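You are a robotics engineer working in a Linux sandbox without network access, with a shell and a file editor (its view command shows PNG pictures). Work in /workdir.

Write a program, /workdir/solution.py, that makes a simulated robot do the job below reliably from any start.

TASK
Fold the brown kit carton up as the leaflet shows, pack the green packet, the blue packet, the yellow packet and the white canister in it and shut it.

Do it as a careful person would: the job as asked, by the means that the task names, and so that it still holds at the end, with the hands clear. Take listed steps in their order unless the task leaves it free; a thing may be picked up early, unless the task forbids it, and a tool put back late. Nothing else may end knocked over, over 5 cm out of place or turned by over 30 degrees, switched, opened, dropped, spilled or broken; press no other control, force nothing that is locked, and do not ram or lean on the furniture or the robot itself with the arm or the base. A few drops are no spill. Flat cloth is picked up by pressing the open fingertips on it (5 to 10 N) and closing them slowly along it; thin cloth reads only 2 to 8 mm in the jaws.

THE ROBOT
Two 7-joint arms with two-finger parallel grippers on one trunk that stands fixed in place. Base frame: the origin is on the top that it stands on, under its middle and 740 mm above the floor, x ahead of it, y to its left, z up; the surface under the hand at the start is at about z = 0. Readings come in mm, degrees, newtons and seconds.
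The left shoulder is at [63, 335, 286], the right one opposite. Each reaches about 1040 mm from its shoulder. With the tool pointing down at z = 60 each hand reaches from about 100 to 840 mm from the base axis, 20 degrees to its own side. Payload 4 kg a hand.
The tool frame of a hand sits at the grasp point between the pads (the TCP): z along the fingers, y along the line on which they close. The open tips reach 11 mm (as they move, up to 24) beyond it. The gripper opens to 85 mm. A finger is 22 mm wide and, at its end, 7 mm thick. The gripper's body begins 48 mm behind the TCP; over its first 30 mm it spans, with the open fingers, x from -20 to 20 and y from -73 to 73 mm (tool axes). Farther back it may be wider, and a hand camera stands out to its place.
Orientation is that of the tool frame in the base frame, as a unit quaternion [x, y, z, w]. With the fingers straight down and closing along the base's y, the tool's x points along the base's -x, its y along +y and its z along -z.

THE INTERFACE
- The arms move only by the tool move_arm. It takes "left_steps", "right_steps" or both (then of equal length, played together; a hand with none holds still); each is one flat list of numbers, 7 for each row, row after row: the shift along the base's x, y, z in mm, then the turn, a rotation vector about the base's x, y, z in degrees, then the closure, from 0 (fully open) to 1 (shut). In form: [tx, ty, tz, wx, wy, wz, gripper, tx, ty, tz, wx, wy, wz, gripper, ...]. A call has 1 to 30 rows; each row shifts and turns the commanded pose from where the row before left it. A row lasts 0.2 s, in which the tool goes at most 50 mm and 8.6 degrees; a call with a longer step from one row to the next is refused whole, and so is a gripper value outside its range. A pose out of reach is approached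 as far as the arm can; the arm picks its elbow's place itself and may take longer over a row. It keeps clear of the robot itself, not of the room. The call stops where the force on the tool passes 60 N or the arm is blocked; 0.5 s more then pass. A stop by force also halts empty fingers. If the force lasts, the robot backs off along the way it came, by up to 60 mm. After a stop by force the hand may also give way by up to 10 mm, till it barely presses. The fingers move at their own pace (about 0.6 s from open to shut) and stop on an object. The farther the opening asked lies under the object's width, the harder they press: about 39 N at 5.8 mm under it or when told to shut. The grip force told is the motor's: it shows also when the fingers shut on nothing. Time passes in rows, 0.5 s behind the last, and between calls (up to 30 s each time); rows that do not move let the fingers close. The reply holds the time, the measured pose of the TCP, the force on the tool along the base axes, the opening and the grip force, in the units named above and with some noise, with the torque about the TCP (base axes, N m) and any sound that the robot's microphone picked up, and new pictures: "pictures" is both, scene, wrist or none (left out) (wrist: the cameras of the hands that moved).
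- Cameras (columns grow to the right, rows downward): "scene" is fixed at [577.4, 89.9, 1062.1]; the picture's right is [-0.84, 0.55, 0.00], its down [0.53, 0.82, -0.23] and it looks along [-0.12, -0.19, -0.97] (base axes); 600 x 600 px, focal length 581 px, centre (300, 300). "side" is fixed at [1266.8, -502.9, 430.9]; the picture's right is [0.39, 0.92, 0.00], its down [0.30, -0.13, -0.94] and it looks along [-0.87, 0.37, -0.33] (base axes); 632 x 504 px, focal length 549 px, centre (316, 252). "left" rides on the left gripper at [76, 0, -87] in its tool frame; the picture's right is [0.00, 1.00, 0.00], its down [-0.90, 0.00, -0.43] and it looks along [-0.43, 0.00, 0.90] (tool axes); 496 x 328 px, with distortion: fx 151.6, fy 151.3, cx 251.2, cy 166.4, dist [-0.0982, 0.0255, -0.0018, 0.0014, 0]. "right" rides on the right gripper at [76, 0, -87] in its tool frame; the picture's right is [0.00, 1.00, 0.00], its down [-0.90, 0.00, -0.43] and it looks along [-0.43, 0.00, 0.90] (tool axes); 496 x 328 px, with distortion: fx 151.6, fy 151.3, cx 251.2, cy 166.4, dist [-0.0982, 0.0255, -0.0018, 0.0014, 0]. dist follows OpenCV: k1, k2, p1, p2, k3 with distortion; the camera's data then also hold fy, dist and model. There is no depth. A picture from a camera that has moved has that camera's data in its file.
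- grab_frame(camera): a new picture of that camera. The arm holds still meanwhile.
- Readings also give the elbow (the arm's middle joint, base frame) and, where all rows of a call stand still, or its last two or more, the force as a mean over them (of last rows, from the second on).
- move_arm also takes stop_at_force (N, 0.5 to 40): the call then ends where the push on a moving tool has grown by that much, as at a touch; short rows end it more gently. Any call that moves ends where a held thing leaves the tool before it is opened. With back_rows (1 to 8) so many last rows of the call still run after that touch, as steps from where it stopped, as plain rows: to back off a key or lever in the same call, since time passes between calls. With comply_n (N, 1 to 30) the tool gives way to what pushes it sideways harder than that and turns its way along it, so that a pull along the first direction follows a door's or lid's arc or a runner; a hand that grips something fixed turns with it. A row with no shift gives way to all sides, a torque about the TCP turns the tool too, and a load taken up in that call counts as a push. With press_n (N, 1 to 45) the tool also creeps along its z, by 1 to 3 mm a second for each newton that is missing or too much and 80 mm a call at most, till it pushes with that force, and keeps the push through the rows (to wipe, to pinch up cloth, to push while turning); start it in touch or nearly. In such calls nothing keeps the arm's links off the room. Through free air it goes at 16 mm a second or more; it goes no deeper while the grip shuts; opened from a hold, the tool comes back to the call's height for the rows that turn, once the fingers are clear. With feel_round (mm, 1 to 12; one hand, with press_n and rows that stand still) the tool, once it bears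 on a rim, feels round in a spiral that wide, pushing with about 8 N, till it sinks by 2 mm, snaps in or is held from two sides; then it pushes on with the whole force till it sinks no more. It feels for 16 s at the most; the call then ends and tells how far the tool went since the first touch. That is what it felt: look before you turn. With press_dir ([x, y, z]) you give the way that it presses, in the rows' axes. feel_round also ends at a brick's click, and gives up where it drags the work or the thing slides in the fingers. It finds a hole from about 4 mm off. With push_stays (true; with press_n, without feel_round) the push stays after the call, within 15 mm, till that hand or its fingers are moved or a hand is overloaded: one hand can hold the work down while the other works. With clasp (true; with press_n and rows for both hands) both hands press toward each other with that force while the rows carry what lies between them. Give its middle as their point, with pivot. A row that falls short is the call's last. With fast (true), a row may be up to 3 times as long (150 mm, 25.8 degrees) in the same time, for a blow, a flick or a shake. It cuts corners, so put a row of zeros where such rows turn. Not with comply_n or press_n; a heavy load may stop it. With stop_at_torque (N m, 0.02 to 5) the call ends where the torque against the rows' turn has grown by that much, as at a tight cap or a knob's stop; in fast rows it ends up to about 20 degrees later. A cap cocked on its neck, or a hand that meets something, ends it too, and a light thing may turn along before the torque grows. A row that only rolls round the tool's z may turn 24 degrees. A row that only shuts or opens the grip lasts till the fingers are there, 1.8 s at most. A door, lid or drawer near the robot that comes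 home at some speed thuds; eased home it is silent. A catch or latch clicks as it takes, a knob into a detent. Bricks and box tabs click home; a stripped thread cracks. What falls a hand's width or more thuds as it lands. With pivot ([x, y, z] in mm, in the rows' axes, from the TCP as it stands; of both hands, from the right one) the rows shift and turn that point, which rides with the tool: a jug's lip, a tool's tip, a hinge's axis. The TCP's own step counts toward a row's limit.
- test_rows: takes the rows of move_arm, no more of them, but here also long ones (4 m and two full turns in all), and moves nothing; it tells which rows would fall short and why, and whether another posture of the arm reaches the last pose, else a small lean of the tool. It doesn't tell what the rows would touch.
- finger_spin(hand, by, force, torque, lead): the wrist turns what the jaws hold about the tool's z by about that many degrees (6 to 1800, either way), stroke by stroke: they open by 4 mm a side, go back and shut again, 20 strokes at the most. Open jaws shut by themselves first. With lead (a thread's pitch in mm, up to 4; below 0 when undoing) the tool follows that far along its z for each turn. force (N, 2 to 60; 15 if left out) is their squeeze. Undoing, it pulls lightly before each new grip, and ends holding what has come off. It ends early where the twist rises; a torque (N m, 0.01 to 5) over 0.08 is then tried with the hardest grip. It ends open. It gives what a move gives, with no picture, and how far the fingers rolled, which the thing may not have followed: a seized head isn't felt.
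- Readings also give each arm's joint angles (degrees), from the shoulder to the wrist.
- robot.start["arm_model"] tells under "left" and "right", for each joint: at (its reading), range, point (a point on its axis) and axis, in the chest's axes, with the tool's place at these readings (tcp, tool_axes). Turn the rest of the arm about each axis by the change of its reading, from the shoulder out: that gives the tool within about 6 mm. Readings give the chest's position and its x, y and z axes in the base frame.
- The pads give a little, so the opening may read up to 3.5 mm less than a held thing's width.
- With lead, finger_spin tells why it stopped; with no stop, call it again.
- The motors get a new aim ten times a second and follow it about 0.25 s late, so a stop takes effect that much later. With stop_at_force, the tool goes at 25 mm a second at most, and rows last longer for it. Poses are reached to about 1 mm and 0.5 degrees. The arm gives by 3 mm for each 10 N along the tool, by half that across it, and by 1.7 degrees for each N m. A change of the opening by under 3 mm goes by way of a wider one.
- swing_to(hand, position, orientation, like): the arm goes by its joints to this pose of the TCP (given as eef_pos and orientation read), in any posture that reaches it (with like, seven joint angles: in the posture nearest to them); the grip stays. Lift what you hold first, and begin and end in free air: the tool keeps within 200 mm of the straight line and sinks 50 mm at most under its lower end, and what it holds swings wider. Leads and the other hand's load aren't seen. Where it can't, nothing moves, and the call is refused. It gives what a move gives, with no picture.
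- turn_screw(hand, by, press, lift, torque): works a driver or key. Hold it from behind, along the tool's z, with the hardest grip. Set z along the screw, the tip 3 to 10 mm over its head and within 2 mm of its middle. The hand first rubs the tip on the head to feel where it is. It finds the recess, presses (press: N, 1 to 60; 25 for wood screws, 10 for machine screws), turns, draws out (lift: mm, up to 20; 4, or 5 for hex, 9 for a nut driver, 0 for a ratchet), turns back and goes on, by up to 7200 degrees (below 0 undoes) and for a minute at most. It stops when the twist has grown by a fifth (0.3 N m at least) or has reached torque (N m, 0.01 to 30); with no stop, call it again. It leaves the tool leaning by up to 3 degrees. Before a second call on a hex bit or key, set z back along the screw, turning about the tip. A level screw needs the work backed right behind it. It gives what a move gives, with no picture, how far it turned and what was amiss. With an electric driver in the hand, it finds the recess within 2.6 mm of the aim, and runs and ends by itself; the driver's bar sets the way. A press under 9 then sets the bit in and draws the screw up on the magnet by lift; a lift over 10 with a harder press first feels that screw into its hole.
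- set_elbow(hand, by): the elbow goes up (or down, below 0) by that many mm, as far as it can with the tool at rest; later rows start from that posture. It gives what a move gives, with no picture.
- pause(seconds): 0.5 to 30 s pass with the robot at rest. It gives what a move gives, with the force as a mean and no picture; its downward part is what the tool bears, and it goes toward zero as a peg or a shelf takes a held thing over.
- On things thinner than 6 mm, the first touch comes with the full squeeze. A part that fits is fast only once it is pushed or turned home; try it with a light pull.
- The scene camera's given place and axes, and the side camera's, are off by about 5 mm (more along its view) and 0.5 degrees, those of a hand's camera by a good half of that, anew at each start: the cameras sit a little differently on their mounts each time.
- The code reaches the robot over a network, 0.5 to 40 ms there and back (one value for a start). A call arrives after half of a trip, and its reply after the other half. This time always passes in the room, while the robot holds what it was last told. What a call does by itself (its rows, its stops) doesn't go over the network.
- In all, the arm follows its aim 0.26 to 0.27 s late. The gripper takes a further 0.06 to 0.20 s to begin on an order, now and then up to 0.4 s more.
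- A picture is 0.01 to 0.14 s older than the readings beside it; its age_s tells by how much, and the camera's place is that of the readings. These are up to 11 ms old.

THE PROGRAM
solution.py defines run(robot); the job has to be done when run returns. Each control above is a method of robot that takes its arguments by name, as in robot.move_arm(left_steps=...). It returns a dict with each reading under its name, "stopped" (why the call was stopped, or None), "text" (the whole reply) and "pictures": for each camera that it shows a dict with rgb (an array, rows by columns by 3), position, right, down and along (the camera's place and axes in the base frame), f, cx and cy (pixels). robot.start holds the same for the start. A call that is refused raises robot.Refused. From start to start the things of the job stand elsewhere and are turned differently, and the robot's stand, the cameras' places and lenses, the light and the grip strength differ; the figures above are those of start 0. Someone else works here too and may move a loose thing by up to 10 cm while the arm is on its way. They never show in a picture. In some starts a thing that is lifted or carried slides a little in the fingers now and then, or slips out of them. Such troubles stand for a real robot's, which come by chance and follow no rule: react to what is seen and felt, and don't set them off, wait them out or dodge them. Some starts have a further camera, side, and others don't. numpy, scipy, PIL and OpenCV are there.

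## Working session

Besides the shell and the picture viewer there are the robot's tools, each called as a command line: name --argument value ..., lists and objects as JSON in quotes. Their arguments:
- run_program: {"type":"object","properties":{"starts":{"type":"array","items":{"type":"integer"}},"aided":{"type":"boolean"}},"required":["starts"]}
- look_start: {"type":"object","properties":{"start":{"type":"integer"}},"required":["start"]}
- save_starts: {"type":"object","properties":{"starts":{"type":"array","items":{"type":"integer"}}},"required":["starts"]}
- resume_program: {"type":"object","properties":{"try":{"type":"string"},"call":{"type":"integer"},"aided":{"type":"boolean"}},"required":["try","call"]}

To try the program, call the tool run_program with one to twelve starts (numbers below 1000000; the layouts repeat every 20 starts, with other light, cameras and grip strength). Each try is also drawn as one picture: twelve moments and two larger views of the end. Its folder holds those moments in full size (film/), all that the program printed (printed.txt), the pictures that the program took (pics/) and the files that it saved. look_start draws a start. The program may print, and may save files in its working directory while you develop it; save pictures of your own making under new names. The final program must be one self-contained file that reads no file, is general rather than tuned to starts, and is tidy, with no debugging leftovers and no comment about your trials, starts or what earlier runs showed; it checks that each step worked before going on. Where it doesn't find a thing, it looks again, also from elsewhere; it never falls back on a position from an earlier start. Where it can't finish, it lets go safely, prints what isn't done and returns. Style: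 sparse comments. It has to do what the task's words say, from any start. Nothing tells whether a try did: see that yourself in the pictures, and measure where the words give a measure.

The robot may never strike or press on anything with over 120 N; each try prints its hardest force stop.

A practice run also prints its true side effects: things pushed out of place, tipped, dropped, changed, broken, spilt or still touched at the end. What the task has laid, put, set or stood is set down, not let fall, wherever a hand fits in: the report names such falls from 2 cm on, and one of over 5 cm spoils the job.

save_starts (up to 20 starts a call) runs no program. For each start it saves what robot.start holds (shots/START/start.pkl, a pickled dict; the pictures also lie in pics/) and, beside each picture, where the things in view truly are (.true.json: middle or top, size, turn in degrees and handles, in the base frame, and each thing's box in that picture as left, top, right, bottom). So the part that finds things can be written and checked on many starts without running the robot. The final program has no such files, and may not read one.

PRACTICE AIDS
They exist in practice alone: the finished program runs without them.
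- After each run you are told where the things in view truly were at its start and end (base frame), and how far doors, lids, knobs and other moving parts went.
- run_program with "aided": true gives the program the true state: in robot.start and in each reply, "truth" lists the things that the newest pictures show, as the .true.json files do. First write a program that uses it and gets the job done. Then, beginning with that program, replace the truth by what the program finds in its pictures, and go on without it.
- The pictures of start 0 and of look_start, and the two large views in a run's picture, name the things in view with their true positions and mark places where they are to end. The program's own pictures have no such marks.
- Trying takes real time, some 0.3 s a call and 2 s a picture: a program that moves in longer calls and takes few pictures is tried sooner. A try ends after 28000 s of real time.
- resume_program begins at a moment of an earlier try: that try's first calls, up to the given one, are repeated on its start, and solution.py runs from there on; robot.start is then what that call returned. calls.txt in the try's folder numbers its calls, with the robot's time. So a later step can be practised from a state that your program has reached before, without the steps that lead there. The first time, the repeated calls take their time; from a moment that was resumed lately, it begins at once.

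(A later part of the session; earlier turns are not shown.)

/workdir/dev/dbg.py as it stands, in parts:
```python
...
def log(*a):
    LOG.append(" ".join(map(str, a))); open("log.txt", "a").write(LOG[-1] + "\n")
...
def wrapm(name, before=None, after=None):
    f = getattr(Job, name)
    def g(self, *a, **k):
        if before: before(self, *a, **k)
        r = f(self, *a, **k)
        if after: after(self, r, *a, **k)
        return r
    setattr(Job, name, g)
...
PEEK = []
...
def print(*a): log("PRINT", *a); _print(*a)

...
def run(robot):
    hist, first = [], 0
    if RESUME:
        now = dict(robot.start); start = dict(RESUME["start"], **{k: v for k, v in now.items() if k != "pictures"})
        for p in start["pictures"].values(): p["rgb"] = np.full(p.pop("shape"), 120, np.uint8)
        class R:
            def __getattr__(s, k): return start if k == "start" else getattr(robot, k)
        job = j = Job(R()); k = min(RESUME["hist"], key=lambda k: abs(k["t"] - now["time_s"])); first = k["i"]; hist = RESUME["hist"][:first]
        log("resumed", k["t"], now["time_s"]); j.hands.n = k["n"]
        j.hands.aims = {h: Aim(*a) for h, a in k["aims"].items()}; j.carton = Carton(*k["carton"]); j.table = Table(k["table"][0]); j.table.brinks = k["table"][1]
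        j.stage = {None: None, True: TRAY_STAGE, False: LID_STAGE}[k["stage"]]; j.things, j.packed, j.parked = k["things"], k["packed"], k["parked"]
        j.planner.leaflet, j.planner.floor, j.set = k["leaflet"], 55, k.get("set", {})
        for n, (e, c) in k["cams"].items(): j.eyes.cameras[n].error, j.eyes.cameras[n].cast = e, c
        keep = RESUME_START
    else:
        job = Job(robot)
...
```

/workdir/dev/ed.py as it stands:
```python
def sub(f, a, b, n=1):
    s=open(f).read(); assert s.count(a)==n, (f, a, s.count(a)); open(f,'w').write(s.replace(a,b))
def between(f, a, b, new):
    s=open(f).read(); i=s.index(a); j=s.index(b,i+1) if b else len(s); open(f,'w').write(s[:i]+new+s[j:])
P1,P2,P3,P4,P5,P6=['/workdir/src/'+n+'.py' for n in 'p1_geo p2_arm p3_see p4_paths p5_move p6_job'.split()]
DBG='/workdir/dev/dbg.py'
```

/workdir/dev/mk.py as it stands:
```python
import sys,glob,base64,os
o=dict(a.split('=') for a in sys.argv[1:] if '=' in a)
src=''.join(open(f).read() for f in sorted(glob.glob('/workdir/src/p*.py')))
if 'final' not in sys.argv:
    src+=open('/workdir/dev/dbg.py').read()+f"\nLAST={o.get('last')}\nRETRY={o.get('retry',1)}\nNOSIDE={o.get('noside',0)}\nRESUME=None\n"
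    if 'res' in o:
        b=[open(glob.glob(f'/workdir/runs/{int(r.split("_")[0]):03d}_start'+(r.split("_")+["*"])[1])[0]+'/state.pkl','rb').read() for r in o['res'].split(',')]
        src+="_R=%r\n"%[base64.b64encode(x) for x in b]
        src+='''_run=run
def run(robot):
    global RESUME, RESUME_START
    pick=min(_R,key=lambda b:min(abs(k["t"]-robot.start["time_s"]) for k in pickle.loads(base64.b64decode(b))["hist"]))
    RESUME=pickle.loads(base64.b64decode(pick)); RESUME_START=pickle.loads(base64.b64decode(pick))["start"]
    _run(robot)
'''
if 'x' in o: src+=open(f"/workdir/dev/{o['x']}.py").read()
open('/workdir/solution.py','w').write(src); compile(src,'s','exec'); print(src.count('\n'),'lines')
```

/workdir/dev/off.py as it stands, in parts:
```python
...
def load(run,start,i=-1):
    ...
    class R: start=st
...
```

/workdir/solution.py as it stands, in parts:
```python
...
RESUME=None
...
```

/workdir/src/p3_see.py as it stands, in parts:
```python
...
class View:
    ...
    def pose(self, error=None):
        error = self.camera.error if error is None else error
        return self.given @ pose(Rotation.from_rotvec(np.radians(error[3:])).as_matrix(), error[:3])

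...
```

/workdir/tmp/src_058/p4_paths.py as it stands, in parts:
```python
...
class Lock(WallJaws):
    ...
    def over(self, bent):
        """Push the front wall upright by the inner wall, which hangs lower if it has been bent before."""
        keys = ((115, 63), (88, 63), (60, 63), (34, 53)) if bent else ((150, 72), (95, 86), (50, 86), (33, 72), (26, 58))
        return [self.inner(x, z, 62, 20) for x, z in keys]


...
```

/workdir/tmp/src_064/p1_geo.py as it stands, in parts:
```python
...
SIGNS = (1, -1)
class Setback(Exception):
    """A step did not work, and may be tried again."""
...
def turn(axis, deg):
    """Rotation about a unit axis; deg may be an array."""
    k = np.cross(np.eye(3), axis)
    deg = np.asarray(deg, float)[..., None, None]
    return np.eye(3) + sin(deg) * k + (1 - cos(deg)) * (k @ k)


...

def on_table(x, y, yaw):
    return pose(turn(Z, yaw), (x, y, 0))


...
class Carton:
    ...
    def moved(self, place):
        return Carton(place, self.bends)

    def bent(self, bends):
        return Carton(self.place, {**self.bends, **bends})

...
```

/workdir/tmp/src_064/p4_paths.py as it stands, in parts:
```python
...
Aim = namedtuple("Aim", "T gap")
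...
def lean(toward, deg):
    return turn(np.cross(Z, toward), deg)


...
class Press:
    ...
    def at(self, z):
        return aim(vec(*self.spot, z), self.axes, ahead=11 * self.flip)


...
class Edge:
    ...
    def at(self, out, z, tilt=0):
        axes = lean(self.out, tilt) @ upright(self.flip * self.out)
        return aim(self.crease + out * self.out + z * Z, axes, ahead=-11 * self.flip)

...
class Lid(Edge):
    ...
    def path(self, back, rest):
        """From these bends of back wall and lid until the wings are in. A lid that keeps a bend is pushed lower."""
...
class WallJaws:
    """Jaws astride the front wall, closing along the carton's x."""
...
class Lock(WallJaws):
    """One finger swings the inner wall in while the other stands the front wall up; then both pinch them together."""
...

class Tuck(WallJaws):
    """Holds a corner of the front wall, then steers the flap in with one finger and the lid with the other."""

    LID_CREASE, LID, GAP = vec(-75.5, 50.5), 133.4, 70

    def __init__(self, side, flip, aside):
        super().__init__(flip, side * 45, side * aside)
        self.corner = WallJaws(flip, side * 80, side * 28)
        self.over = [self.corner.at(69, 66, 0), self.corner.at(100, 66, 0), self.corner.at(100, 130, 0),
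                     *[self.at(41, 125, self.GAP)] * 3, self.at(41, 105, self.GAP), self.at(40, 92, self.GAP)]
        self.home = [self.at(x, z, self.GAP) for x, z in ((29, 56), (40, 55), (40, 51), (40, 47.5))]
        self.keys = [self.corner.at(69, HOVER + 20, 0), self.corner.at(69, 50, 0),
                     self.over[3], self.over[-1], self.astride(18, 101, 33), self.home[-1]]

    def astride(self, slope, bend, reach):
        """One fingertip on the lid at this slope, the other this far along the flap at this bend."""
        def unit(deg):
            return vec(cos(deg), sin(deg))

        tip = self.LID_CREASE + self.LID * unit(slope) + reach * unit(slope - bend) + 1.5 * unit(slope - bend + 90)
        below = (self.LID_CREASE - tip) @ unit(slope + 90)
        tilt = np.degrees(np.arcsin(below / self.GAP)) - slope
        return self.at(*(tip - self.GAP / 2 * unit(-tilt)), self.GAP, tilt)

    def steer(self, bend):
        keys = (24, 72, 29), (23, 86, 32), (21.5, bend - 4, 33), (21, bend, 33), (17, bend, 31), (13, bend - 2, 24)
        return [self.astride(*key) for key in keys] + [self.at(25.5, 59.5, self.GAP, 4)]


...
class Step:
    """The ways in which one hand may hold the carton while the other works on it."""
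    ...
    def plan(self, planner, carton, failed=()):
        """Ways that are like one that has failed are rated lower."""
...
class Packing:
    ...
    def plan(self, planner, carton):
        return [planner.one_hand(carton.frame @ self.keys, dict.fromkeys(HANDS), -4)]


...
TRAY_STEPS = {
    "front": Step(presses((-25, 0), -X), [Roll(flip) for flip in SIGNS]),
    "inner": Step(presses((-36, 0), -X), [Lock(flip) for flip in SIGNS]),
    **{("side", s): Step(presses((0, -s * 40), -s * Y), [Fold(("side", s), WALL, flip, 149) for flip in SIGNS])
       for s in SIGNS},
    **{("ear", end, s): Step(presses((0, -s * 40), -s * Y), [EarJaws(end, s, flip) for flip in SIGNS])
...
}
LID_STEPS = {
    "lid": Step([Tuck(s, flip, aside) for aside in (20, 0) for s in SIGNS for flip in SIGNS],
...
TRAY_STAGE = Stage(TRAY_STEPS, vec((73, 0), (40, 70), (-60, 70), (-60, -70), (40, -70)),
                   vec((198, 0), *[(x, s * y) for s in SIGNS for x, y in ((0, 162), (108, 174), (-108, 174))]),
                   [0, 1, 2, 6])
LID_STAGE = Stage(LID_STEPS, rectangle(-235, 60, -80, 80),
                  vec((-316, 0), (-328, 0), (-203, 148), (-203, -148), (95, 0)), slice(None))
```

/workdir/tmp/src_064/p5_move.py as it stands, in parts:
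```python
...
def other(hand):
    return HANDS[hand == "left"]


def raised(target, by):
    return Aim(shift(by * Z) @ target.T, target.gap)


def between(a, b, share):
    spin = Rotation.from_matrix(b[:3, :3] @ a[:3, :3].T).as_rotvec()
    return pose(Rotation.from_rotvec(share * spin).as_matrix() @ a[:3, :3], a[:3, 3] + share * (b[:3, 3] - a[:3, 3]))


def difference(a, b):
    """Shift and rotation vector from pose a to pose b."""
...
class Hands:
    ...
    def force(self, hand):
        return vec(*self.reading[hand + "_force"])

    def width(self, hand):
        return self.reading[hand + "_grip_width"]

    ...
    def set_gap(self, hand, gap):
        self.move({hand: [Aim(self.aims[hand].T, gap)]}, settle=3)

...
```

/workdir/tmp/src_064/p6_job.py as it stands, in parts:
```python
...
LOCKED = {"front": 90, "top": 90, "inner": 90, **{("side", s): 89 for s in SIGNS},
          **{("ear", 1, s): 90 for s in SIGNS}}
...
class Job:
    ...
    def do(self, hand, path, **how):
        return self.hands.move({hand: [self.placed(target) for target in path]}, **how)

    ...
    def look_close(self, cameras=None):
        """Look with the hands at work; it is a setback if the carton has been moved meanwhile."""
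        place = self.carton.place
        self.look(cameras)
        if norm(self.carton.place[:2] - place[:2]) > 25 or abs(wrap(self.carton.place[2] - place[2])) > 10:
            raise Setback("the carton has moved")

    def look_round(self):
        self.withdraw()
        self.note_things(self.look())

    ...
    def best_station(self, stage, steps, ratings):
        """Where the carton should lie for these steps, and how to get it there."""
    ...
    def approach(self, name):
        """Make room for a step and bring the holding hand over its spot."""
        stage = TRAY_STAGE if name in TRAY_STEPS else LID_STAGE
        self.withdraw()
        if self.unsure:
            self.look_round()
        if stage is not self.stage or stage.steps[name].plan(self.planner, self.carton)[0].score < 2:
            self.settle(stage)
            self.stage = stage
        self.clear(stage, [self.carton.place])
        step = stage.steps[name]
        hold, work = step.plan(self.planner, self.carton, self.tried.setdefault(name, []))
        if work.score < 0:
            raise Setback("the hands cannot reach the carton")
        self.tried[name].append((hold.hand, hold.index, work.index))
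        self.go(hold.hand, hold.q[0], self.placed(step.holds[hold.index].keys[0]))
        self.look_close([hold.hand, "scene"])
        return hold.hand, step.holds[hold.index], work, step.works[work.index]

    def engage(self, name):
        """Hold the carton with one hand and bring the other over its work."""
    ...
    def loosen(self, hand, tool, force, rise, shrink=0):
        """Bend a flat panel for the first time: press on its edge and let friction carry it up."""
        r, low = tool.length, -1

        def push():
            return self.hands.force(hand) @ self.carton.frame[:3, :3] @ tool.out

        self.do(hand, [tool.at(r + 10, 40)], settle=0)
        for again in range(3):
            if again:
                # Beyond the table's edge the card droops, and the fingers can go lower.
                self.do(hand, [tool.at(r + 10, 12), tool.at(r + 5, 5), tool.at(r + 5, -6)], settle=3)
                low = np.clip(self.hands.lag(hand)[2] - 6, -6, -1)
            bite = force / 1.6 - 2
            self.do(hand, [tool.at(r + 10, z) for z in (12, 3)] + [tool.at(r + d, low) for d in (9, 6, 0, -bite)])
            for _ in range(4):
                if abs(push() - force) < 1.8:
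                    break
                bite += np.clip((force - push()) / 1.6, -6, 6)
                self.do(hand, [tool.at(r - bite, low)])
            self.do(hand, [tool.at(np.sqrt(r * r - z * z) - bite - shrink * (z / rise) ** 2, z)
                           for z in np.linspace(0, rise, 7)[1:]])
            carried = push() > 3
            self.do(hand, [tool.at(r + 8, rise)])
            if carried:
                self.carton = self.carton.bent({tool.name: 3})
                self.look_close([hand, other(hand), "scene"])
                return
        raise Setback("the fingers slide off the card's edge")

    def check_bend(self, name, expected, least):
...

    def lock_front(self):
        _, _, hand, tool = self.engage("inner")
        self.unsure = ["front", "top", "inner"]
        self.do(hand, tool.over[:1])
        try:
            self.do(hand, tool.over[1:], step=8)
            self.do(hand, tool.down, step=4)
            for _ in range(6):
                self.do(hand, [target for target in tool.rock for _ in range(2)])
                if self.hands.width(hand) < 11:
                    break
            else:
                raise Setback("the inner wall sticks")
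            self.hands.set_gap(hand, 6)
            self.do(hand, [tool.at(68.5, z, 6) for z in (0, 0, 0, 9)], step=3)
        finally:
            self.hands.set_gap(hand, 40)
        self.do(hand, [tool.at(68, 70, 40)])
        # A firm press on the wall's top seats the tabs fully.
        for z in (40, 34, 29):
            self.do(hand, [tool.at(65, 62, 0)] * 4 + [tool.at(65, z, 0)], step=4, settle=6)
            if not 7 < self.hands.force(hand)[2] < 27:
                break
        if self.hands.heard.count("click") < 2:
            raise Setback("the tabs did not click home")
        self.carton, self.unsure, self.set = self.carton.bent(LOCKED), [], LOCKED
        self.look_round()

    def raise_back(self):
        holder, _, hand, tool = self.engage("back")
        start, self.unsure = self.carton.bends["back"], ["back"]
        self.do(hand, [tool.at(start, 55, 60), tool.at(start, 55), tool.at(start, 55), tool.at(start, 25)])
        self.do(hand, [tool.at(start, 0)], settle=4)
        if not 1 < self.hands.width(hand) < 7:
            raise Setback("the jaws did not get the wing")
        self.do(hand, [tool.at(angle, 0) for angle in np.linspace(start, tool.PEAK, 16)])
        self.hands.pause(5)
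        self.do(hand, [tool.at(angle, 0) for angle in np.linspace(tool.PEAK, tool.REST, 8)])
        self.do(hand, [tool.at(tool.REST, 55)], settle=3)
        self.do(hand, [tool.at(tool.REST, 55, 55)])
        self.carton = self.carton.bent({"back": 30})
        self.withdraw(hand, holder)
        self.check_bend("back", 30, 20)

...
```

```bash
cd /workdir && python3 - <<'E'
import sys; sys.path.insert(0,'dev')
from ed import *
sub(P4,'''class Tuck(WallJaws):''','''class Seat(Press):
    """Holds the base down, and then presses on the front wall's top beside the jaws that pinch it."""

    def __init__(self, side, skew, flip, top_flip):
        super().__init__((-36, 0), turn(Z, -side * skew) @ -X, 22, flip)
        self.top = WallJaws(top_flip, side * 72, side * 35)
        self.top.axes = lean(-X, 15) @ self.top.axes
        self.over = [self.at(75), self.top.at(-30, 85, 0), self.top.at(65, 70, 0)]
        self.keys += self.over[1:] + [self.top.at(65, 48, 0)]


class Tuck(WallJaws):''')
sub(P4,'''LID_STEPS = {''','''SEAT_STEP = Step([Seat(*how) for how in itertools.product(SIGNS, (35, 0, -35), SIGNS, SIGNS)],
                 [Lock(flip) for flip in SIGNS], [(1, key) for key in range(7)] + [(2, 5), (3, 5), (4, 5)])
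LID_STEPS = {''')
sub(P4,'''(95, 0)), slice(None))
''','''(95, 0)), slice(None))
STAGES = TRAY_STAGE, TRAY_STAGE._replace(steps={"inner again": SEAT_STEP}), LID_STAGE
''')
sub(P6,'''stage = TRAY_STAGE if name in TRAY_STEPS else LID_STAGE''','''stage = next(stage for stage in STAGES if name in stage.steps)''')
sub(P6,'''        for again in range(3):
            if again:''','''        for again in (False, True):
            if again:''')
sub(P6,'''            if carried:
                self.carton = self.carton.bent({tool.name: 3})
                self.look_close([hand, other(hand), "scene"])
                return
        raise Setback("the fingers slide off the card's edge")
''','''            if carried:
                break
        self.carton = self.carton.bent({tool.name: 3})
        self.look_close([hand, other(hand), "scene"])
''')
between(P6,'''    def lock_front(self):''','''    def raise_back(self):''','''    def press_top(self, hand, tool):
        for z in (40, 34, 29):
            self.do(hand, [tool.at(65, 62, 0)] * 4 + [tool.at(65, z, 0)], step=4, settle=6)
            if not 7 < self.hands.force(hand)[2] < 27:
                break

    def lock_front(self):
        holder, hold, hand, tool = self.engage("inner again" if "inner" in self.tried else "inner")
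        self.unsure = ["front", "top", "inner"]
        self.do(hand, tool.over[:1])
        try:
            self.do(hand, tool.over[1:], step=8)
            self.do(hand, tool.down, step=4)
            for _ in range(6):
                self.do(hand, [target for target in tool.rock for _ in range(2)])
                if self.hands.width(hand) < 11:
                    break
            else:
                raise Setback("the inner wall sticks")
            if isinstance(hold, Seat):
                # Creases that have sprung open once no longer draw the tabs down by themselves.
                self.do(holder, hold.over, step=25)
                self.hands.set_gap(hand, 9)
                self.press_top(holder, hold.top)
                self.do(holder, hold.over[:0:-1], step=25)
            else:
                self.hands.set_gap(hand, 6)
                self.do(hand, [tool.at(68.5, z, 6) for z in (0, 0, 0, 9)], step=3)
        finally:
            self.hands.set_gap(hand, 40)
        self.do(hand, [tool.at(68, 70, 40)])
        self.press_top(hand, tool)
        if self.hands.heard.count("click") < 2:
            raise Setback("the tabs did not click home")
        self.carton, self.unsure, self.set = self.carton.bent(LOCKED), [], LOCKED
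        self.look_round()

''')
E
cat > tmp/n5.py <<'E'
import sys; sys.path.insert(0,'/workdir/dev')
from off import *
L=[(63,s) for s in (520,523,524,530,532,533,534,535,536,537,538,539)]+[(58,s) for s in (202,205,301,306,307)]+[(60,s) for s in (408,409,411)]
for run,st in L:
    t0=time.time(); j=load(run,st,8); hold,work=SEAT_STEP.plan(j.planner,j.carton)
    out=[st,j.carton.place.round(),hold.hand[0],'%.0f/%.0f'%(hold.score,work.score),list(itertools.product(SIGNS, (35, 0, -35), SIGNS, SIGNS))[hold.index],work.index,'dq',np.abs(np.diff(hold.q,axis=0)).max(0).round()]
    try: p,_=j.best_station(STAGES[1],list(STAGES[1].steps),R:={}); out+=[p.round(),'%.0f'%R[('inner again',*p)]]
    except GiveUp as e: out.append(e)
    print(*out,'%.0fs'%(time.time()-t0))
E
OMP_NUM_THREADS=1 python3 tmp/n5.py
```

```text
520 [427. -64.  30.] r 19/22 (-1, -35, 1, -1) 0 dq [ 51.  17.   0.  16. 123.   9.  71.] [427. -64.  30.] 19 1s
523 [411.  34. 325.] l 22/26 (1, -35, 1, 1) 1 dq [ 49.  17.   0.  17. 122.  11.  74.] [411.  34. 325.] 22 0s
524 [416.  49. 326.] l 21/25 (1, -35, 1, 1) 1 dq [ 50.  18.   0.  17. 123.  11.  72.] [416.  49. 326.] 21 1s
530 [ 505. -130.  177.] l 3/5 (-1, 35, 1, 1) 0 dq [ 21.  19.   0.  38.  24.  24. 148.] [ 585. -140.  177.] 22 2s
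532 [400. -26.  14.] r 17/20 (-1, -35, 1, -1) 0 dq [ 55.  14.   0.  17. 128.  14.  58.] [400. -26.  14.] 17 1s
533 [410. -97.  51.] r 20/24 (1, -35, 1, 1) 1 dq [ 60.  17.   0.  16. 135.  23.  45.] [410. -97.  51.] 20 1s
534 [494. -27.  45.] r 19/20 (-1, 35, 1, -1) 0 dq [18. 13.  0. 29. 21. 46. 49.] [494. -27.  45.] 19 0s
535 [406. -59.  25.] r 19/22 (-1, -35, 1, -1) 0 dq [ 56.  16.   0.  16. 132.  27.  54.] [406. -59.  25.] 19 1s
536 [393.   1.  10.] r 11/14 (-1, -35, 1, -1) 0 dq [ 52.  14.   0.  24. 132.  14.  56.] [410. 100.  10.] 22 2s
537 [ 401. -273.    5.] l 3/6 (1, 35, 1, 1) 1 dq [21. 19.  0. 37. 32. 31. 23.] [ 410. -220.    5.] 20 1s
538 [435. -78.  39.] r 17/19 (-1, 35, 1, -1) 0 dq [24. 18.  0. 26. 37. 38. 38.] [480. -60.  39.] 24 1s
539 [404.  27.  10.] r 15/18 (-1, -35, 1, -1) 0 dq [ 48.  15.   0.  27. 130.  14.  64.] [410. 100.  10.] 22 2s
202 [394. -97.  59.] r 11/15 (1, -35, 1, 1) 1 dq [ 64.  17.   0.  16. 136.  17.  39.] [410. -60.  59.] 22 1s
205 [473.  14.  36.] r 20/22 (-1, 35, 1, -1) 0 dq [25. 14.  0. 20. 31. 38. 51.] [473.  14.  36.] 20 0s
301 [461. -47.  58.] r 24/27 (1, 35, 1, 1) 1 dq [33. 17.  0. 18. 61. 33. 59.] [461. -47.  58.] 24 1s
306 [393. -10.  20.] r 20/23 (-1, -35, 1, -1) 0 dq [ 54.  14.   0.  17. 125.  14.  63.] [393. -10.  20.] 20 0s
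307 [396.  23.   8.] r 11/13 (-1, -35, 1, -1) 0 dq [ 48.  16.   0.  29. 135.  14.  58.] [410. 100.   8.] 20 2s
408 [376. -68.  64.] r 10/14 (1, -35, 1, 1) 1 dq [ 63.  16.   0.  16. 136.  16.  40.] [375. -20.  64.] 23 1s
409 [480. -14. 324.] l 23/24 (-1, 35, 1, -1) 0 dq [23. 14.  0. 23. 26. 40. 49.] [480. -14. 324.] 23 1s
411 [476. -87. 186.] l -1/1 (-1, 35, 1, 1) 0 dq [ 25.  15.   0.  32.  25.  26. 147.] [550. -60. 186.] 21 2s
```

```bash
cd /workdir && python3 - <<'E'
import sys; sys.path.insert(0,'dev')
from ed import *
blk='''def between(a, b, share):
    spin = Rotation.from_matrix(b[:3, :3] @ a[:3, :3].T).as_rotvec()
    return pose(Rotation.from_rotvec(share * spin).as_matrix() @ a[:3, :3], a[:3, 3] + share * (b[:3, 3] - a[:3, 3]))


'''
sub(P5,blk,'')
sub(P1,'def on_table(x, y, yaw):',blk+'def on_table(x, y, yaw):')
sub(P4,'''        self.keys += self.over[1:] + [self.top.at(65, 48, 0)]''','''        self.keys += [Aim(between(self.over[0].T, self.over[1].T, 0.5), 0), *self.over[1:], self.top.at(65, 48, 0)]''')
sub(P4,'''[(1, key) for key in range(7)] + [(2, 5), (3, 5), (4, 5)])''','''[(1, key) for key in range(7)] + [(key, 5) for key in range(2, 6)])''')
sub(DBG,'''k = min(RESUME["hist"], key=lambda k: abs(k["t"] - now["time_s"]));''','''k = RESUME["hist"][AT] if AT else min(RESUME["hist"], key=lambda k: abs(k["t"] - now["time_s"]));''')
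sub('dev/mk.py','''RESUME=None''','''AT={o.get('at')}\\nRESUME=None''')
E
OMP_NUM_THREADS=1 python3 tmp/n5.py | cut -c1-140
cat > dev/x_re.py <<'E'

def _pre(j):
    if RESUME and not getattr(j, "relooked", 0):
        j.relooked = 1; j.tried["inner"] = []
        j.carton = j.carton.moved((467, -45, 59)).bent({"front": 48, "top": 36, "inner": 70}); j.unsure = ["front", "top", "inner"]
wrapm("lock_front", before=_pre)
_peek = peek
def peek(j):
    if PEEK: PEEK[0] = "side"
    return _peek(j)
E
python3 dev/mk.py last=9 x=x_re res=65_601 at=8
```

```text
520 [427. -64.  30.] r 18/20 (-1, 35, 1, -1) 0 dq [17. 18.  0. 16. 48. 19. 48.] [427. -64.  30.] 18 1s
523 [411.  34. 325.] l 19/22 (1, 35, 1, 1) 1 dq [17. 18.  0. 17. 45. 19. 46.] [411.  34. 325.] 19 0s
524 [416.  49. 326.] l 17/20 (1, 35, 1, 1) 1 dq [17. 18.  0. 16. 46. 19. 46.] [410.  20. 326.] 20 1s
530 [ 505. -130.  177.] l 3/5 (-1, 35, 1, 1) 0 dq [11. 19.  0. 31. 16. 22. 81.] [ 585. -140.  177.] 22 2s
532 [400. -26.  14.] r 13/15 (-1, 35, 1, 1) 0 dq [21. 23.  0. 17. 92. 18. 49.] [410.  60.  14.] 21 3s
533 [410. -97.  51.] r 18/20 (-1, 35, 1, -1) 0 dq [12. 17.  0. 18. 36. 26. 40.] [410. -97.  51.] 18 1s
534 [494. -27.  45.] r 19/20 (-1, 35, 1, -1) 0 dq [12. 13.  0. 20. 21. 25. 25.] [494. -27.  45.] 19 0s
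535 [406. -59.  25.] r 14/16 (-1, 35, 1, -1) 0 dq [20. 19.  0. 16. 96. 18. 98.] [410. -20.  25.] 19 2s
536 [393.   1.  10.] r 8/10 (-1, 35, 1, -1) 0 dq [21. 18.  0. 17. 90. 19. 88.] [410. 100.  10.] 22 3s
537 [ 401. -273.    5.] l 3/6 (1, 35, 1, 1) 1 dq [12. 15.  0. 22. 25. 16. 23.] [ 410. -220.    5.] 20 1s
538 [435. -78.  39.] r 17/19 (-1, 35, 1, -1) 0 dq [15. 18.  0. 16. 37. 19. 38.] [480. -60.  39.] 24 1s
539 [404.  27.  10.] r 14/16 (-1, 35, 1, -1) 0 dq [20. 17.  0. 17. 82. 20. 79.] [410. 100.  10.] 22 2s
202 [394. -97.  59.] r 11/12 (-1, 35, 1, -1) 0 dq [11. 17.  0. 19. 30. 27. 34.] [375. -20.  59.] 22 1s
205 [473.  14.  36.] r 20/22 (-1, 35, 1, -1) 0 dq [14. 14.  0. 20. 31. 19. 31.] [473.  14.  36.] 20 0s
301 [461. -47.  58.] r 21/24 (1, 35, 1, 1) 1 dq [17. 17.  0. 18. 61. 19. 59.] [461. -47.  58.] 21 1s
306 [393. -10.  20.] r 15/17 (-1, 35, 1, 1) 0 dq [19. 22.  0. 17. 94. 13. 51.] [410.  20.  20.] 20 1s
307 [396.  23.   8.] r 10/11 (-1, 35, 1, -1) 0 dq [21. 17.  0. 17. 90. 20. 87.] [410. 100.   8.] 19 2s
408 [376. -68.  64.] r 9/11 (-1, 35, 1, -1) 0 dq [10. 16.  0. 19. 28. 28. 32.] [410.  20.  64.] 24 2s
409 [480. -14. 324.] l 23/24 (-1, 35, 1, -1) 0 dq [13. 14.  0. 20. 26. 20. 26.] [480. -14. 324.] 23 1s
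411 [476. -87. 186.] l -1/1 (-1, 35, 1, 1) 0 dq [11. 17.  0. 23. 18. 15. 86.] [550. -60. 186.] 21 2s
2109 lines
```

resume_program --try "064_start601" --call 450 --aided true

```text
start 601: the program ran to its end; ended at 1005 s after 38 calls; force stops 0; side effects: none; picture: runs/067_start601/film.png
truly, at the start (base frame, mm): brown kit carton middle [340.0, -9.0, 2.0], turned 149.0 degrees; green packet middle [499.0, -160.0, 9.0], turned 100.0 degrees; brown kit carton inside top [339.0, -10.0, 3.0], turned 149.0 degrees; blue packet middle [413.0, -251.0, 9.0], turned 84.0 degrees; yellow packet middle [169.0, 115.0, 9.0], turned 28.0 degrees; white canister middle [66.0, 56.0, 9.0], turned 82.0 degrees; brown kit carton inner wall middle [419.0, 121.0, 2.0], turned to -0.0 degrees (shut 90.0, open 0.0); brown kit carton wall top middle [405.0, 97.0, 2.0], turned to -0.0 degrees (shut 90.0, open 0.0); brown kit carton front wall middle [390.0, 74.0, 2.0], turned to -0.0 degrees (shut 90.0, open 0.0); brown kit carton left front ear middle [490.0, 14.0, 2.0], turned to -0.0 degrees (shut 90.0, open 0.0); brown kit carton right front ear middle [292.0, 135.0, 2.0], turned to -0.0 degrees (shut 90.0, open 0.0); brown kit carton left side middle [439.0, -69.0, 2.0], turned to 0.0 degrees (shut 90.0, open 0.0); brown kit carton left back ear middle [389.0, -151.0, 2.0], turned to 0.0 degrees (shut 90.0, open 0.0); brown kit carton right side middle [241.0, 52.0, 2.0], turned to 0.0 degrees (shut 90.0, open 0.0); brown kit carton left lid wing middle [331.0, -226.0, 2.0], turned to 0.0 degrees (shut 90.0, open 0.0); brown kit carton back wall middle [290.0, -91.0, 2.0], turned to -0.0 degrees (shut 90.0, open 0.0)
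truly, at the end (base frame, mm): brown kit carton middle [463.0, -50.0, 2.0], turned 148.0 degrees; green packet middle [550.0, -350.0, 9.0], turned 100.0 degrees; brown kit carton inside top [462.0, -52.0, 3.0], turned 148.0 degrees; blue packet middle [600.0, -424.0, 9.0], turned 84.0 degrees; yellow packet middle [169.0, 115.0, 9.0], turned 28.0 degrees; white canister middle [66.0, 56.0, 9.0], turned 82.0 degrees; carton leaflet middle [424.0, -530.0, 133.0], turned 145.0 degrees
truly, parts that move: brown kit carton inner wall turns from 90 (shut) to 0 (open) degrees: -0 at the start, -1.6 to 119.1 on the way, 93.3 at the end; brown kit carton wall top turns from 90 (shut) to 0 (open) degrees: -0 at the start, -0.1 to 85.8 on the way, 85.8 at the end; brown kit carton front wall turns from 90 (shut) to 0 (open) degrees: -0 at the start, -0 to 92 on the way, 89.4 at the end; brown kit carton left front ear turns from 90 (shut) to 0 (open) degrees: -0 at the start, -0 to 103.6 on the way, 89.6 at the end; brown kit carton right front ear turns from 90 (shut) to 0 (open) degrees: -0 at the start, -0 to 112.7 on the way, 89.6 at the end; brown kit carton left side turns from 90 (shut) to 0 (open) degrees: 0 at the start, 0 to 89.9 on the way, 89.1 at the end; brown kit carton left back ear turns from 90 (shut) to 0 (open) degrees: 0 at the start, 0 to 88.5 on the way, 88 at the end; brown kit carton right side turns from 90 (shut) to 0 (open) degrees: 0 at the start, 0 to 90.1 on the way, 89.1 at the end
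END call 342 real 131 fr=89 to=86 in=93 ba=-0 li=-0 fl=-0 s+=89 w+=0 e++=90 e-+=88 s-=89 w-=0 e+-=90 e--=88
```

```bash
cd /workdir; d=$(ls -d runs/067*); sed 's/q3.*q6 [-0-9]* //' $d/log.txt | cut -c1-170 | head -70
```

```text
resumed 592.6 921.2
STEP 8 call 304 t=921 real=0 locking the front wall
  308 921s look a0.99 [464. -49.  59.] err [-1.2  0.9  0.5] fr=49 to=52 in=55 s+=89 e++=89 e-+=87 s-=83 e+-=89 e--=92
    things g:1/-0 b:2/0 y:1/0 w:1/-0
  station [463.6 -48.6  58.5] {'in': 21}
  312 938s look a0.95 [464. -49.  58.] err [-1.5  0.5  0.3] fr=49/51 to=49/36 in=62/69 s+=86/85 e++=89/89 e-+=86/88 s-=85/82 e+-=89/89 e--=93/88
      do 313 r [-28.   -5.9   6.2] F [-8.  4. 36.] w0.0 q3 26>-26 q6 -13
  319 947s look a0.98 [464. -48.  59.] err [-1.5  0.7 -0.4]
  engage right left Seat F [-7. -5. 36.]
      do 320 l [181.    2.2  56. ] F [0. 0. 1.] w65.5 oF [-8.  5. 36.]
      do 321 l [55.8  0.2 48.1] F [ 3.  1. -1.] w46.7 oF [-6.  4. 35.]
      do 322 l [60.9 -1.3 26.1] F [ 2.  7. 22.] w28.1 oF [-8.  4. 36.]
      do 323 l [70.  -1.7 17.1] F [ 5. -1.  4.] w9.7 oF [-6.  4. 35.]
      do 324 r [65.  71.5 75.3] F [0. 0. 0.] w0.0 oF [ 0. -0.  7.]
  ! 326 move_arm ['heard: click, click']
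      do 326 r [65.7 71.6 58.2] F [-6.  2. 26.] w0.0 oF [ 3. -1.  0.]
      do 327 r [67.6 71.7 57.7] F [-6.  2. 36.] w0.0 oF [ 2. -1. -0.]
      do 328 r [-29.9  70.1  89.9] F [-0.  1.  0.] w0.0 oF [-0.  1.  0.]
      do 330 l [68.9  1.1 70.3] F [-0. -0. -0.] w40.1 oF [ 0. -0. -0.]
      do 331 l [65.1  0.1 51.7] F [-1.  7. 21.] w0.3 oF [0. 0. 0.]
      do 332 l [64.1 -0.  51.3] F [-1. 10. 29.] w0.3 oF [ 1. -0.  1.]
  342 1005s look a0.99 [461. -51.  58.] err [-1.8  1.2 -0. ] fr=90/89 to=90/86 in=90/93 s+=89/89 s-=89/89
    things g:1/-0 b:2/0 y:1/0 w:1/-0
PRINT END call 342 real 131 fr=89 to=86 in=93 ba=-0 li=-0 fl=-0 s+=89 w+=0 e++=90 e-+=88 s-=89 w-=0 e+-=90 e--=88
```

```bash
cd /workdir && cat > dev/x_fail2.py <<'E'

def peek(j): return []
_run0 = run
def run(robot):
    kind = int(robot.start["left_eef_pos"][1] * 10) % 3
    log("INJECT", kind)
    n = {"rock": 0}
    _do = Job.do
    def do(self, hand, path, **how):
        if len(path) == 14 and self.unsure == ["front", "top", "inner"]:
            n["rock"] += 1
            if n["rock"] == 1:
                if kind: _do(self, hand, [raised(p, 4) for p in path[:8]], **how)
                raise Setback("injected in the lock")
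        return _do(self, hand, path, **how)
    Job.do = do
    _run0(robot)
E
python3 dev/mk.py x=x_fail2 noside=1; cp -r src tmp/src_068
```

```text
2109 lines
```

run_program --starts '[540,542,543,544,547,548,550,551,552,556,557,559]' --aided true

```text
start 540: the program ran to its end; ended at 1276 s after 642 calls; force stops 0; side effects: none; picture: runs/068_start540/film.png
truly, at the start (base frame, mm): brown kit carton middle [366.0, -76.0, 2.0], turned 119.0 degrees; green packet middle [631.0, -161.0, 9.0], turned -58.0 degrees; brown kit carton inside top [365.0, -77.0, 3.0], turned 119.0 degrees; blue packet middle [534.0, -259.0, 9.0], turned -150.0 degrees; yellow packet middle [137.0, 8.0, 9.0], turned -48.0 degrees; white canister middle [191.0, 129.0, 9.0], turned -45.0 degrees; carton leaflet middle [444.0, -523.0, 133.0], turned 140.0 degrees; brown kit carton left back ear middle [338.0, -224.0, 2.0], turned to 0.0 degrees (shut 90.0, open 0.0); brown kit carton right front ear middle [396.0, 73.0, 2.0], turned to -0.0 degrees (shut 90.0, open 0.0); brown kit carton left side middle [422.0, -178.0, 2.0], turned to 0.0 degrees (shut 90.0, open 0.0); brown kit carton right side middle [310.0, 26.0, 2.0], turned to 0.0 degrees (shut 90.0, open 0.0); brown kit carton left lid wing middle [251.0, -260.0, 2.0], turned to 0.0 degrees (shut 90.0, open 0.0); brown kit carton front wall middle [451.0, -30.0, 2.0], turned to -0.0 degrees (shut 90.0, open 0.0); brown kit carton wall top middle [475.0, -16.0, 2.0], turned to -0.0 degrees (shut 90.0, open 0.0); brown kit carton inner wall middle [499.0, -3.0, 2.0], turned to -0.0 degrees (shut 90.0, open 0.0); brown kit carton left front ear middle [508.0, -131.0, 2.0], turned to -0.0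 degrees (shut 90.0, open 0.0)
truly, at the end (base frame, mm): carton leaflet middle [444.0, -523.0, 133.0], turned 140.0 degrees
truly, parts that move: brown kit carton left back ear turns from 90 (shut) to 0 (open) degrees: 0 at the start, -13 to 153.7 on the way, 89.4 at the end; brown kit carton right front ear turns from 90 (shut) to 0 (open) degrees: -0 at the start, -17.4 to 155.2 on the way, 89.6 at the end; brown kit carton left side turns from 90 (shut) to 0 (open) degrees: 0 at the start, 0 to 140.8 on the way, 89.3 at the end; brown kit carton right side turns from 90 (shut) to 0 (open) degrees: 0 at the start, 0 to 142.3 on the way, 89.3 at the end; brown kit carton left lid wing turns from 90 (shut) to 0 (open) degrees: 0 at the start, 0 to 147.5 on the way, 87.8 at the end; brown kit carton front wall turns from 90 (shut) to 0 (open) degrees: -0 at the start, -0 to 91.4 on the way, 89.4 at the end; brown kit carton wall top turns from 90 (shut) to 0 (open) degrees: -0 at the start, -0 to 97.9 on the way, 89.5 at the end; brown kit carton inner wall turns from 90 (shut) to 0 (open) degrees: -0 at the start, -0.9 to 110.5 on the way, 89.6 at the end
Setback: injected in the lock
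Setback: the tabs did not click home
END call 642 real 1914 fr=89 to=90 in=90 ba=87 li=93 fl=87 s+=89 w+=88 e++=90 e-+=89 s-=89 w-=88 e+-=90 e--=89

start 542: the program ran to its end; ended at 1205 s after 588 calls; force stops 0; side effects: none; picture: runs/068_start542/film.png
truly, at the start (base frame, mm): brown kit carton middle [309.0, -87.0, 2.0], turned 148.0 degrees; green packet middle [452.0, -313.0, 9.0], turned -57.0 degrees; brown kit carton inside top [309.0, -89.0, 3.0], turned 148.0 degrees; blue packet middle [507.0, -225.0, 9.0], turned 122.0 degrees; yellow packet middle [103.0, -10.0, 9.0], turned 89.0 degrees; white canister middle [46.0, 105.0, 9.0], turned 161.0 degrees; carton leaflet middle [411.0, -635.0, 133.0], turned 141.0 degrees; brown kit carton left lid wing middle [298.0, -305.0, 2.0], turned to 0.0 degrees (shut 90.0, open 0.0); brown kit carton inner wall middle [390.0, 41.0, 2.0], turned to -0.0 degrees (shut 90.0, open 0.0); brown kit carton left front ear middle [459.0, -66.0, 2.0], turned to -0.0 degrees (shut 90.0, open 0.0); brown kit carton left back ear middle [357.0, -230.0, 2.0], turned to 0.0 degrees (shut 90.0, open 0.0); brown kit carton wall top middle [375.0, 18.0, 2.0], turned to -0.0 degrees (shut 90.0, open 0.0); brown kit carton front wall middle [360.0, -6.0, 2.0], turned to -0.0 degrees (shut 90.0, open 0.0); brown kit carton left side middle [408.0, -149.0, 2.0], turned to 0.0 degrees (shut 90.0, open 0.0); brown kit carton lid middle [210.0, -246.0, 2.0], turned to -0.0 degrees (shut 90.0, open 0.0); brown kit carton lid flap middle [165.0, -320.0, 2.0], turned to 0.0 degrees (shut 90.0, open 0.0)
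truly, at the end (base frame, mm): brown kit carton middle [304.0, -230.0, 2.0], turned -30.0 degrees; green packet middle [341.0, -220.0, 12.0], turned 60.0 degrees; brown kit carton inside top [305.0, -229.0, 3.0], turned -30.0 degrees; blue packet middle [296.0, -183.0, 12.0], turned -120.0 degrees; yellow packet middle [315.0, -265.0, 12.0], turned -120.0 degrees; white canister middle [263.0, -239.0, 12.0], turned -168.0 degrees; carton leaflet middle [411.0, -635.0, 133.0], turned 141.0 degrees; brown kit carton right front ear middle [324.0, -321.0, 26.0], turned to 89.6 degrees (shut 90.0, open 0.0); brown kit carton wall top middle [270.0, -290.0, 51.0], turned to 88.8 degrees (shut 90.0, open 0.0); brown kit carton front wall middle [268.0, -293.0, 26.0], turned to 89.4 degrees (shut 90.0, open 0.0); brown kit carton inner wall middle [272.0, -287.0, 27.0], turned to 90.4 degrees (shut 90.0, open 0.0); brown kit carton lid flap middle [274.0, -283.0, 28.0], turned to 86.3 degrees (shut 90.0, open 0.0); brown kit carton right lid wing middle [382.0, -270.0, 31.0], turned to 87.8 degrees (shut 90.0, open 0.0); brown kit carton right side middle [384.0, -276.0, 26.0], turned to 89.4 degrees (shut 90.0, open 0.0)
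truly, parts that move: brown kit carton left lid wing turns from 90 (shut) to 0 (open) degrees: 0 at the start, 0 to 146.2 on the way, 85.2 at the end; brown kit carton inner wall turns from 90 (shut) to 0 (open) degrees: -0 at the start, -0.7 to 108.7 on the way, 90.4 at the end; brown kit carton left front ear turns from 90 (shut) to 0 (open) degrees: -0 at the start, -8.1 to 151.1 on the way, 89.6 at the end; brown kit carton left back ear turns from 90 (shut) to 0 (open) degrees: 0 at the start, -8.1 to 154.1 on the way, 89.4 at the end; brown kit carton wall top turns from 90 (shut) to 0 (open) degrees: -0 at the start, -0 to 98 on the way, 88.8 at the end; brown kit carton front wall turns from 90 (shut) to 0 (open) degrees: -0 at the start, -0 to 91.6 on the way, 89.4 at the end; brown kit carton left side turns from 90 (shut) to 0 (open) degrees: 0 at the start, 0 to 138.4 on the way, 89.3 at the end; brown kit carton lid turns from 90 (shut) to 0 (open) degrees: -0 at the start, -0.2 to 93.4 on the way, 93.4 at the end
Setback: the jaws did not get the blue packet alone
Setback: injected in the lock
END call 588 real 1846 fr=89 to=89 in=90 ba=88 li=93 fl=86 s+=89 w+=88 e++=90 e-+=89 s-=89 w-=85 e+-=90 e--=89

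start 543: the program ran to its end; ended at 1439 s after 741 calls; force stops 0; side effects: none; picture: runs/068_start543/film.png
truly, at the start (base frame, mm): brown kit carton middle [258.0, -338.0, 2.0], turned 62.0 degrees; green packet middle [324.0, -636.0, 9.0], turned -26.0 degrees; brown kit carton inside top [257.0, -337.0, 3.0], turned 62.0 degrees; blue packet middle [168.0, -624.0, 9.0], turned 34.0 degrees; yellow packet middle [324.0, -75.0, 9.0], turned -64.0 degrees; white canister middle [308.0, -170.0, 9.0], turned -74.0 degrees; carton leaflet middle [-7.0, -706.0, 133.0], turned 93.0 degrees; brown kit carton right front ear middle [399.0, -282.0, 2.0], turned to -0.0 degrees (shut 90.0, open 0.0); brown kit carton right side middle [314.0, -236.0, 2.0], turned to 0.0 degrees (shut 90.0, open 0.0); brown kit carton right back ear middle [229.0, -190.0, 2.0], turned to 0.0 degrees (shut 90.0, open 0.0); brown kit carton front wall middle [343.0, -384.0, 2.0], turned to -0.0 degrees (shut 90.0, open 0.0); brown kit carton right lid wing middle [141.0, -154.0, 2.0], turned to 0.0 degrees (shut 90.0, open 0.0); brown kit carton wall top middle [367.0, -397.0, 2.0], turned to -0.0 degrees (shut 90.0, open 0.0); brown kit carton left front ear middle [289.0, -486.0, 2.0], turned to -0.0 degrees (shut 90.0, open 0.0); brown kit carton inner wall middle [392.0, -410.0, 2.0], turned to -0.0 degrees (shut 90.0, open 0.0); brown kit carton back wall middle [174.0, -292.0, 2.0], turned to -0.0 degrees (shut 90.0, open 0.0)
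truly, at the end (base frame, mm): brown kit carton inside top [301.0, -228.0, 3.0], turned -31.0 degrees; brown kit carton wall top middle [265.0, -289.0, 51.0], turned to 90.0 degrees (shut 90.0, open 0.0); brown kit carton front wall middle [264.0, -292.0, 26.0], turned to 89.4 degrees (shut 90.0, open 0.0); brown kit carton inner wall middle [267.0, -286.0, 26.0], turned to 89.1 degrees (shut 90.0, open 0.0); brown kit carton lid flap middle [270.0, -282.0, 27.0], turned to 85.6 degrees (shut 90.0, open 0.0); brown kit carton right side middle [379.0, -277.0, 26.0], turned to 89.5 degrees (shut 90.0, open 0.0); brown kit carton right lid wing middle [378.0, -271.0, 30.0], turned to 87.8 degrees (shut 90.0, open 0.0)
truly, parts that move: brown kit carton right front ear turns from 90 (shut) to 0 (open) degrees: -0 at the start, -12.6 to 152.4 on the way, 89.6 at the end; brown kit carton right side turns from 90 (shut) to 0 (open) degrees: 0 at the start, 0 to 140.6 on the way, 89.5 at the end; brown kit carton right back ear turns from 90 (shut) to 0 (open) degrees: 0 at the start, -12.6 to 152 on the way, 89.4 at the end; brown kit carton front wall turns from 90 (shut) to 0 (open) degrees: -0 at the start, -0.1 to 91.3 on the way, 89.4 at the end; brown kit carton right lid wing turns from 90 (shut) to 0 (open) degrees: 0 at the start, 0 to 150.3 on the way, 87.8 at the end; brown kit carton wall top turns from 90 (shut) to 0 (open) degrees: -0 at the start, -0.8 to 97.4 on the way, 90 at the end; brown kit carton left front ear turns from 90 (shut) to 0 (open) degrees: -0 at the start, -19.5 to 153.3 on the way, 89.6 at the end; brown kit carton inner wall turns from 90 (shut) to 0 (open) degrees: -0 at the start, -0.5 to 104.1 on the way, 89.1 at the end
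Setback: the jaws did not get the yellow packet alone
Setback: injected in the lock
END call 741 real 2193 fr=89 to=90 in=89 ba=88 li=94 fl=86 s+=90 w+=88 e++=90 e-+=89 s-=90 w-=88 e+-=90 e--=89

start 544: the program ran to its end; ended at 1420 s after 740 calls; force stops 0; side effects: none; picture: runs/068_start544/film.png
truly, at the start (base frame, mm): brown kit carton middle [237.0, -229.0, 2.0], turned 59.0 degrees; green packet middle [311.0, -458.0, 9.0], turned -121.0 degrees; brown kit carton inside top [236.0, -228.0, 3.0], turned 59.0 degrees; blue packet middle [176.0, -436.0, 9.0], turned -70.0 degrees; yellow packet middle [297.0, -19.0, 9.0], turned 155.0 degrees; white canister middle [273.0, 42.0, 9.0], turned 87.0 degrees; brown kit carton right front ear middle [380.0, -180.0, 2.0], turned to -0.0 degrees (shut 90.0, open 0.0); brown kit carton right side middle [297.0, -130.0, 2.0], turned to 0.0 degrees (shut 90.0, open 0.0); brown kit carton inner wall middle [367.0, -307.0, 2.0], turned to -0.0 degrees (shut 90.0, open 0.0); brown kit carton wall top middle [344.0, -293.0, 2.0], turned to -0.0 degrees (shut 90.0, open 0.0); brown kit carton front wall middle [320.0, -279.0, 2.0], turned to -0.0 degrees (shut 90.0, open 0.0); brown kit carton right back ear middle [215.0, -81.0, 2.0], turned to 0.0 degrees (shut 90.0, open 0.0); brown kit carton left front ear middle [261.0, -379.0, 2.0], turned to -0.0 degrees (shut 90.0, open 0.0)
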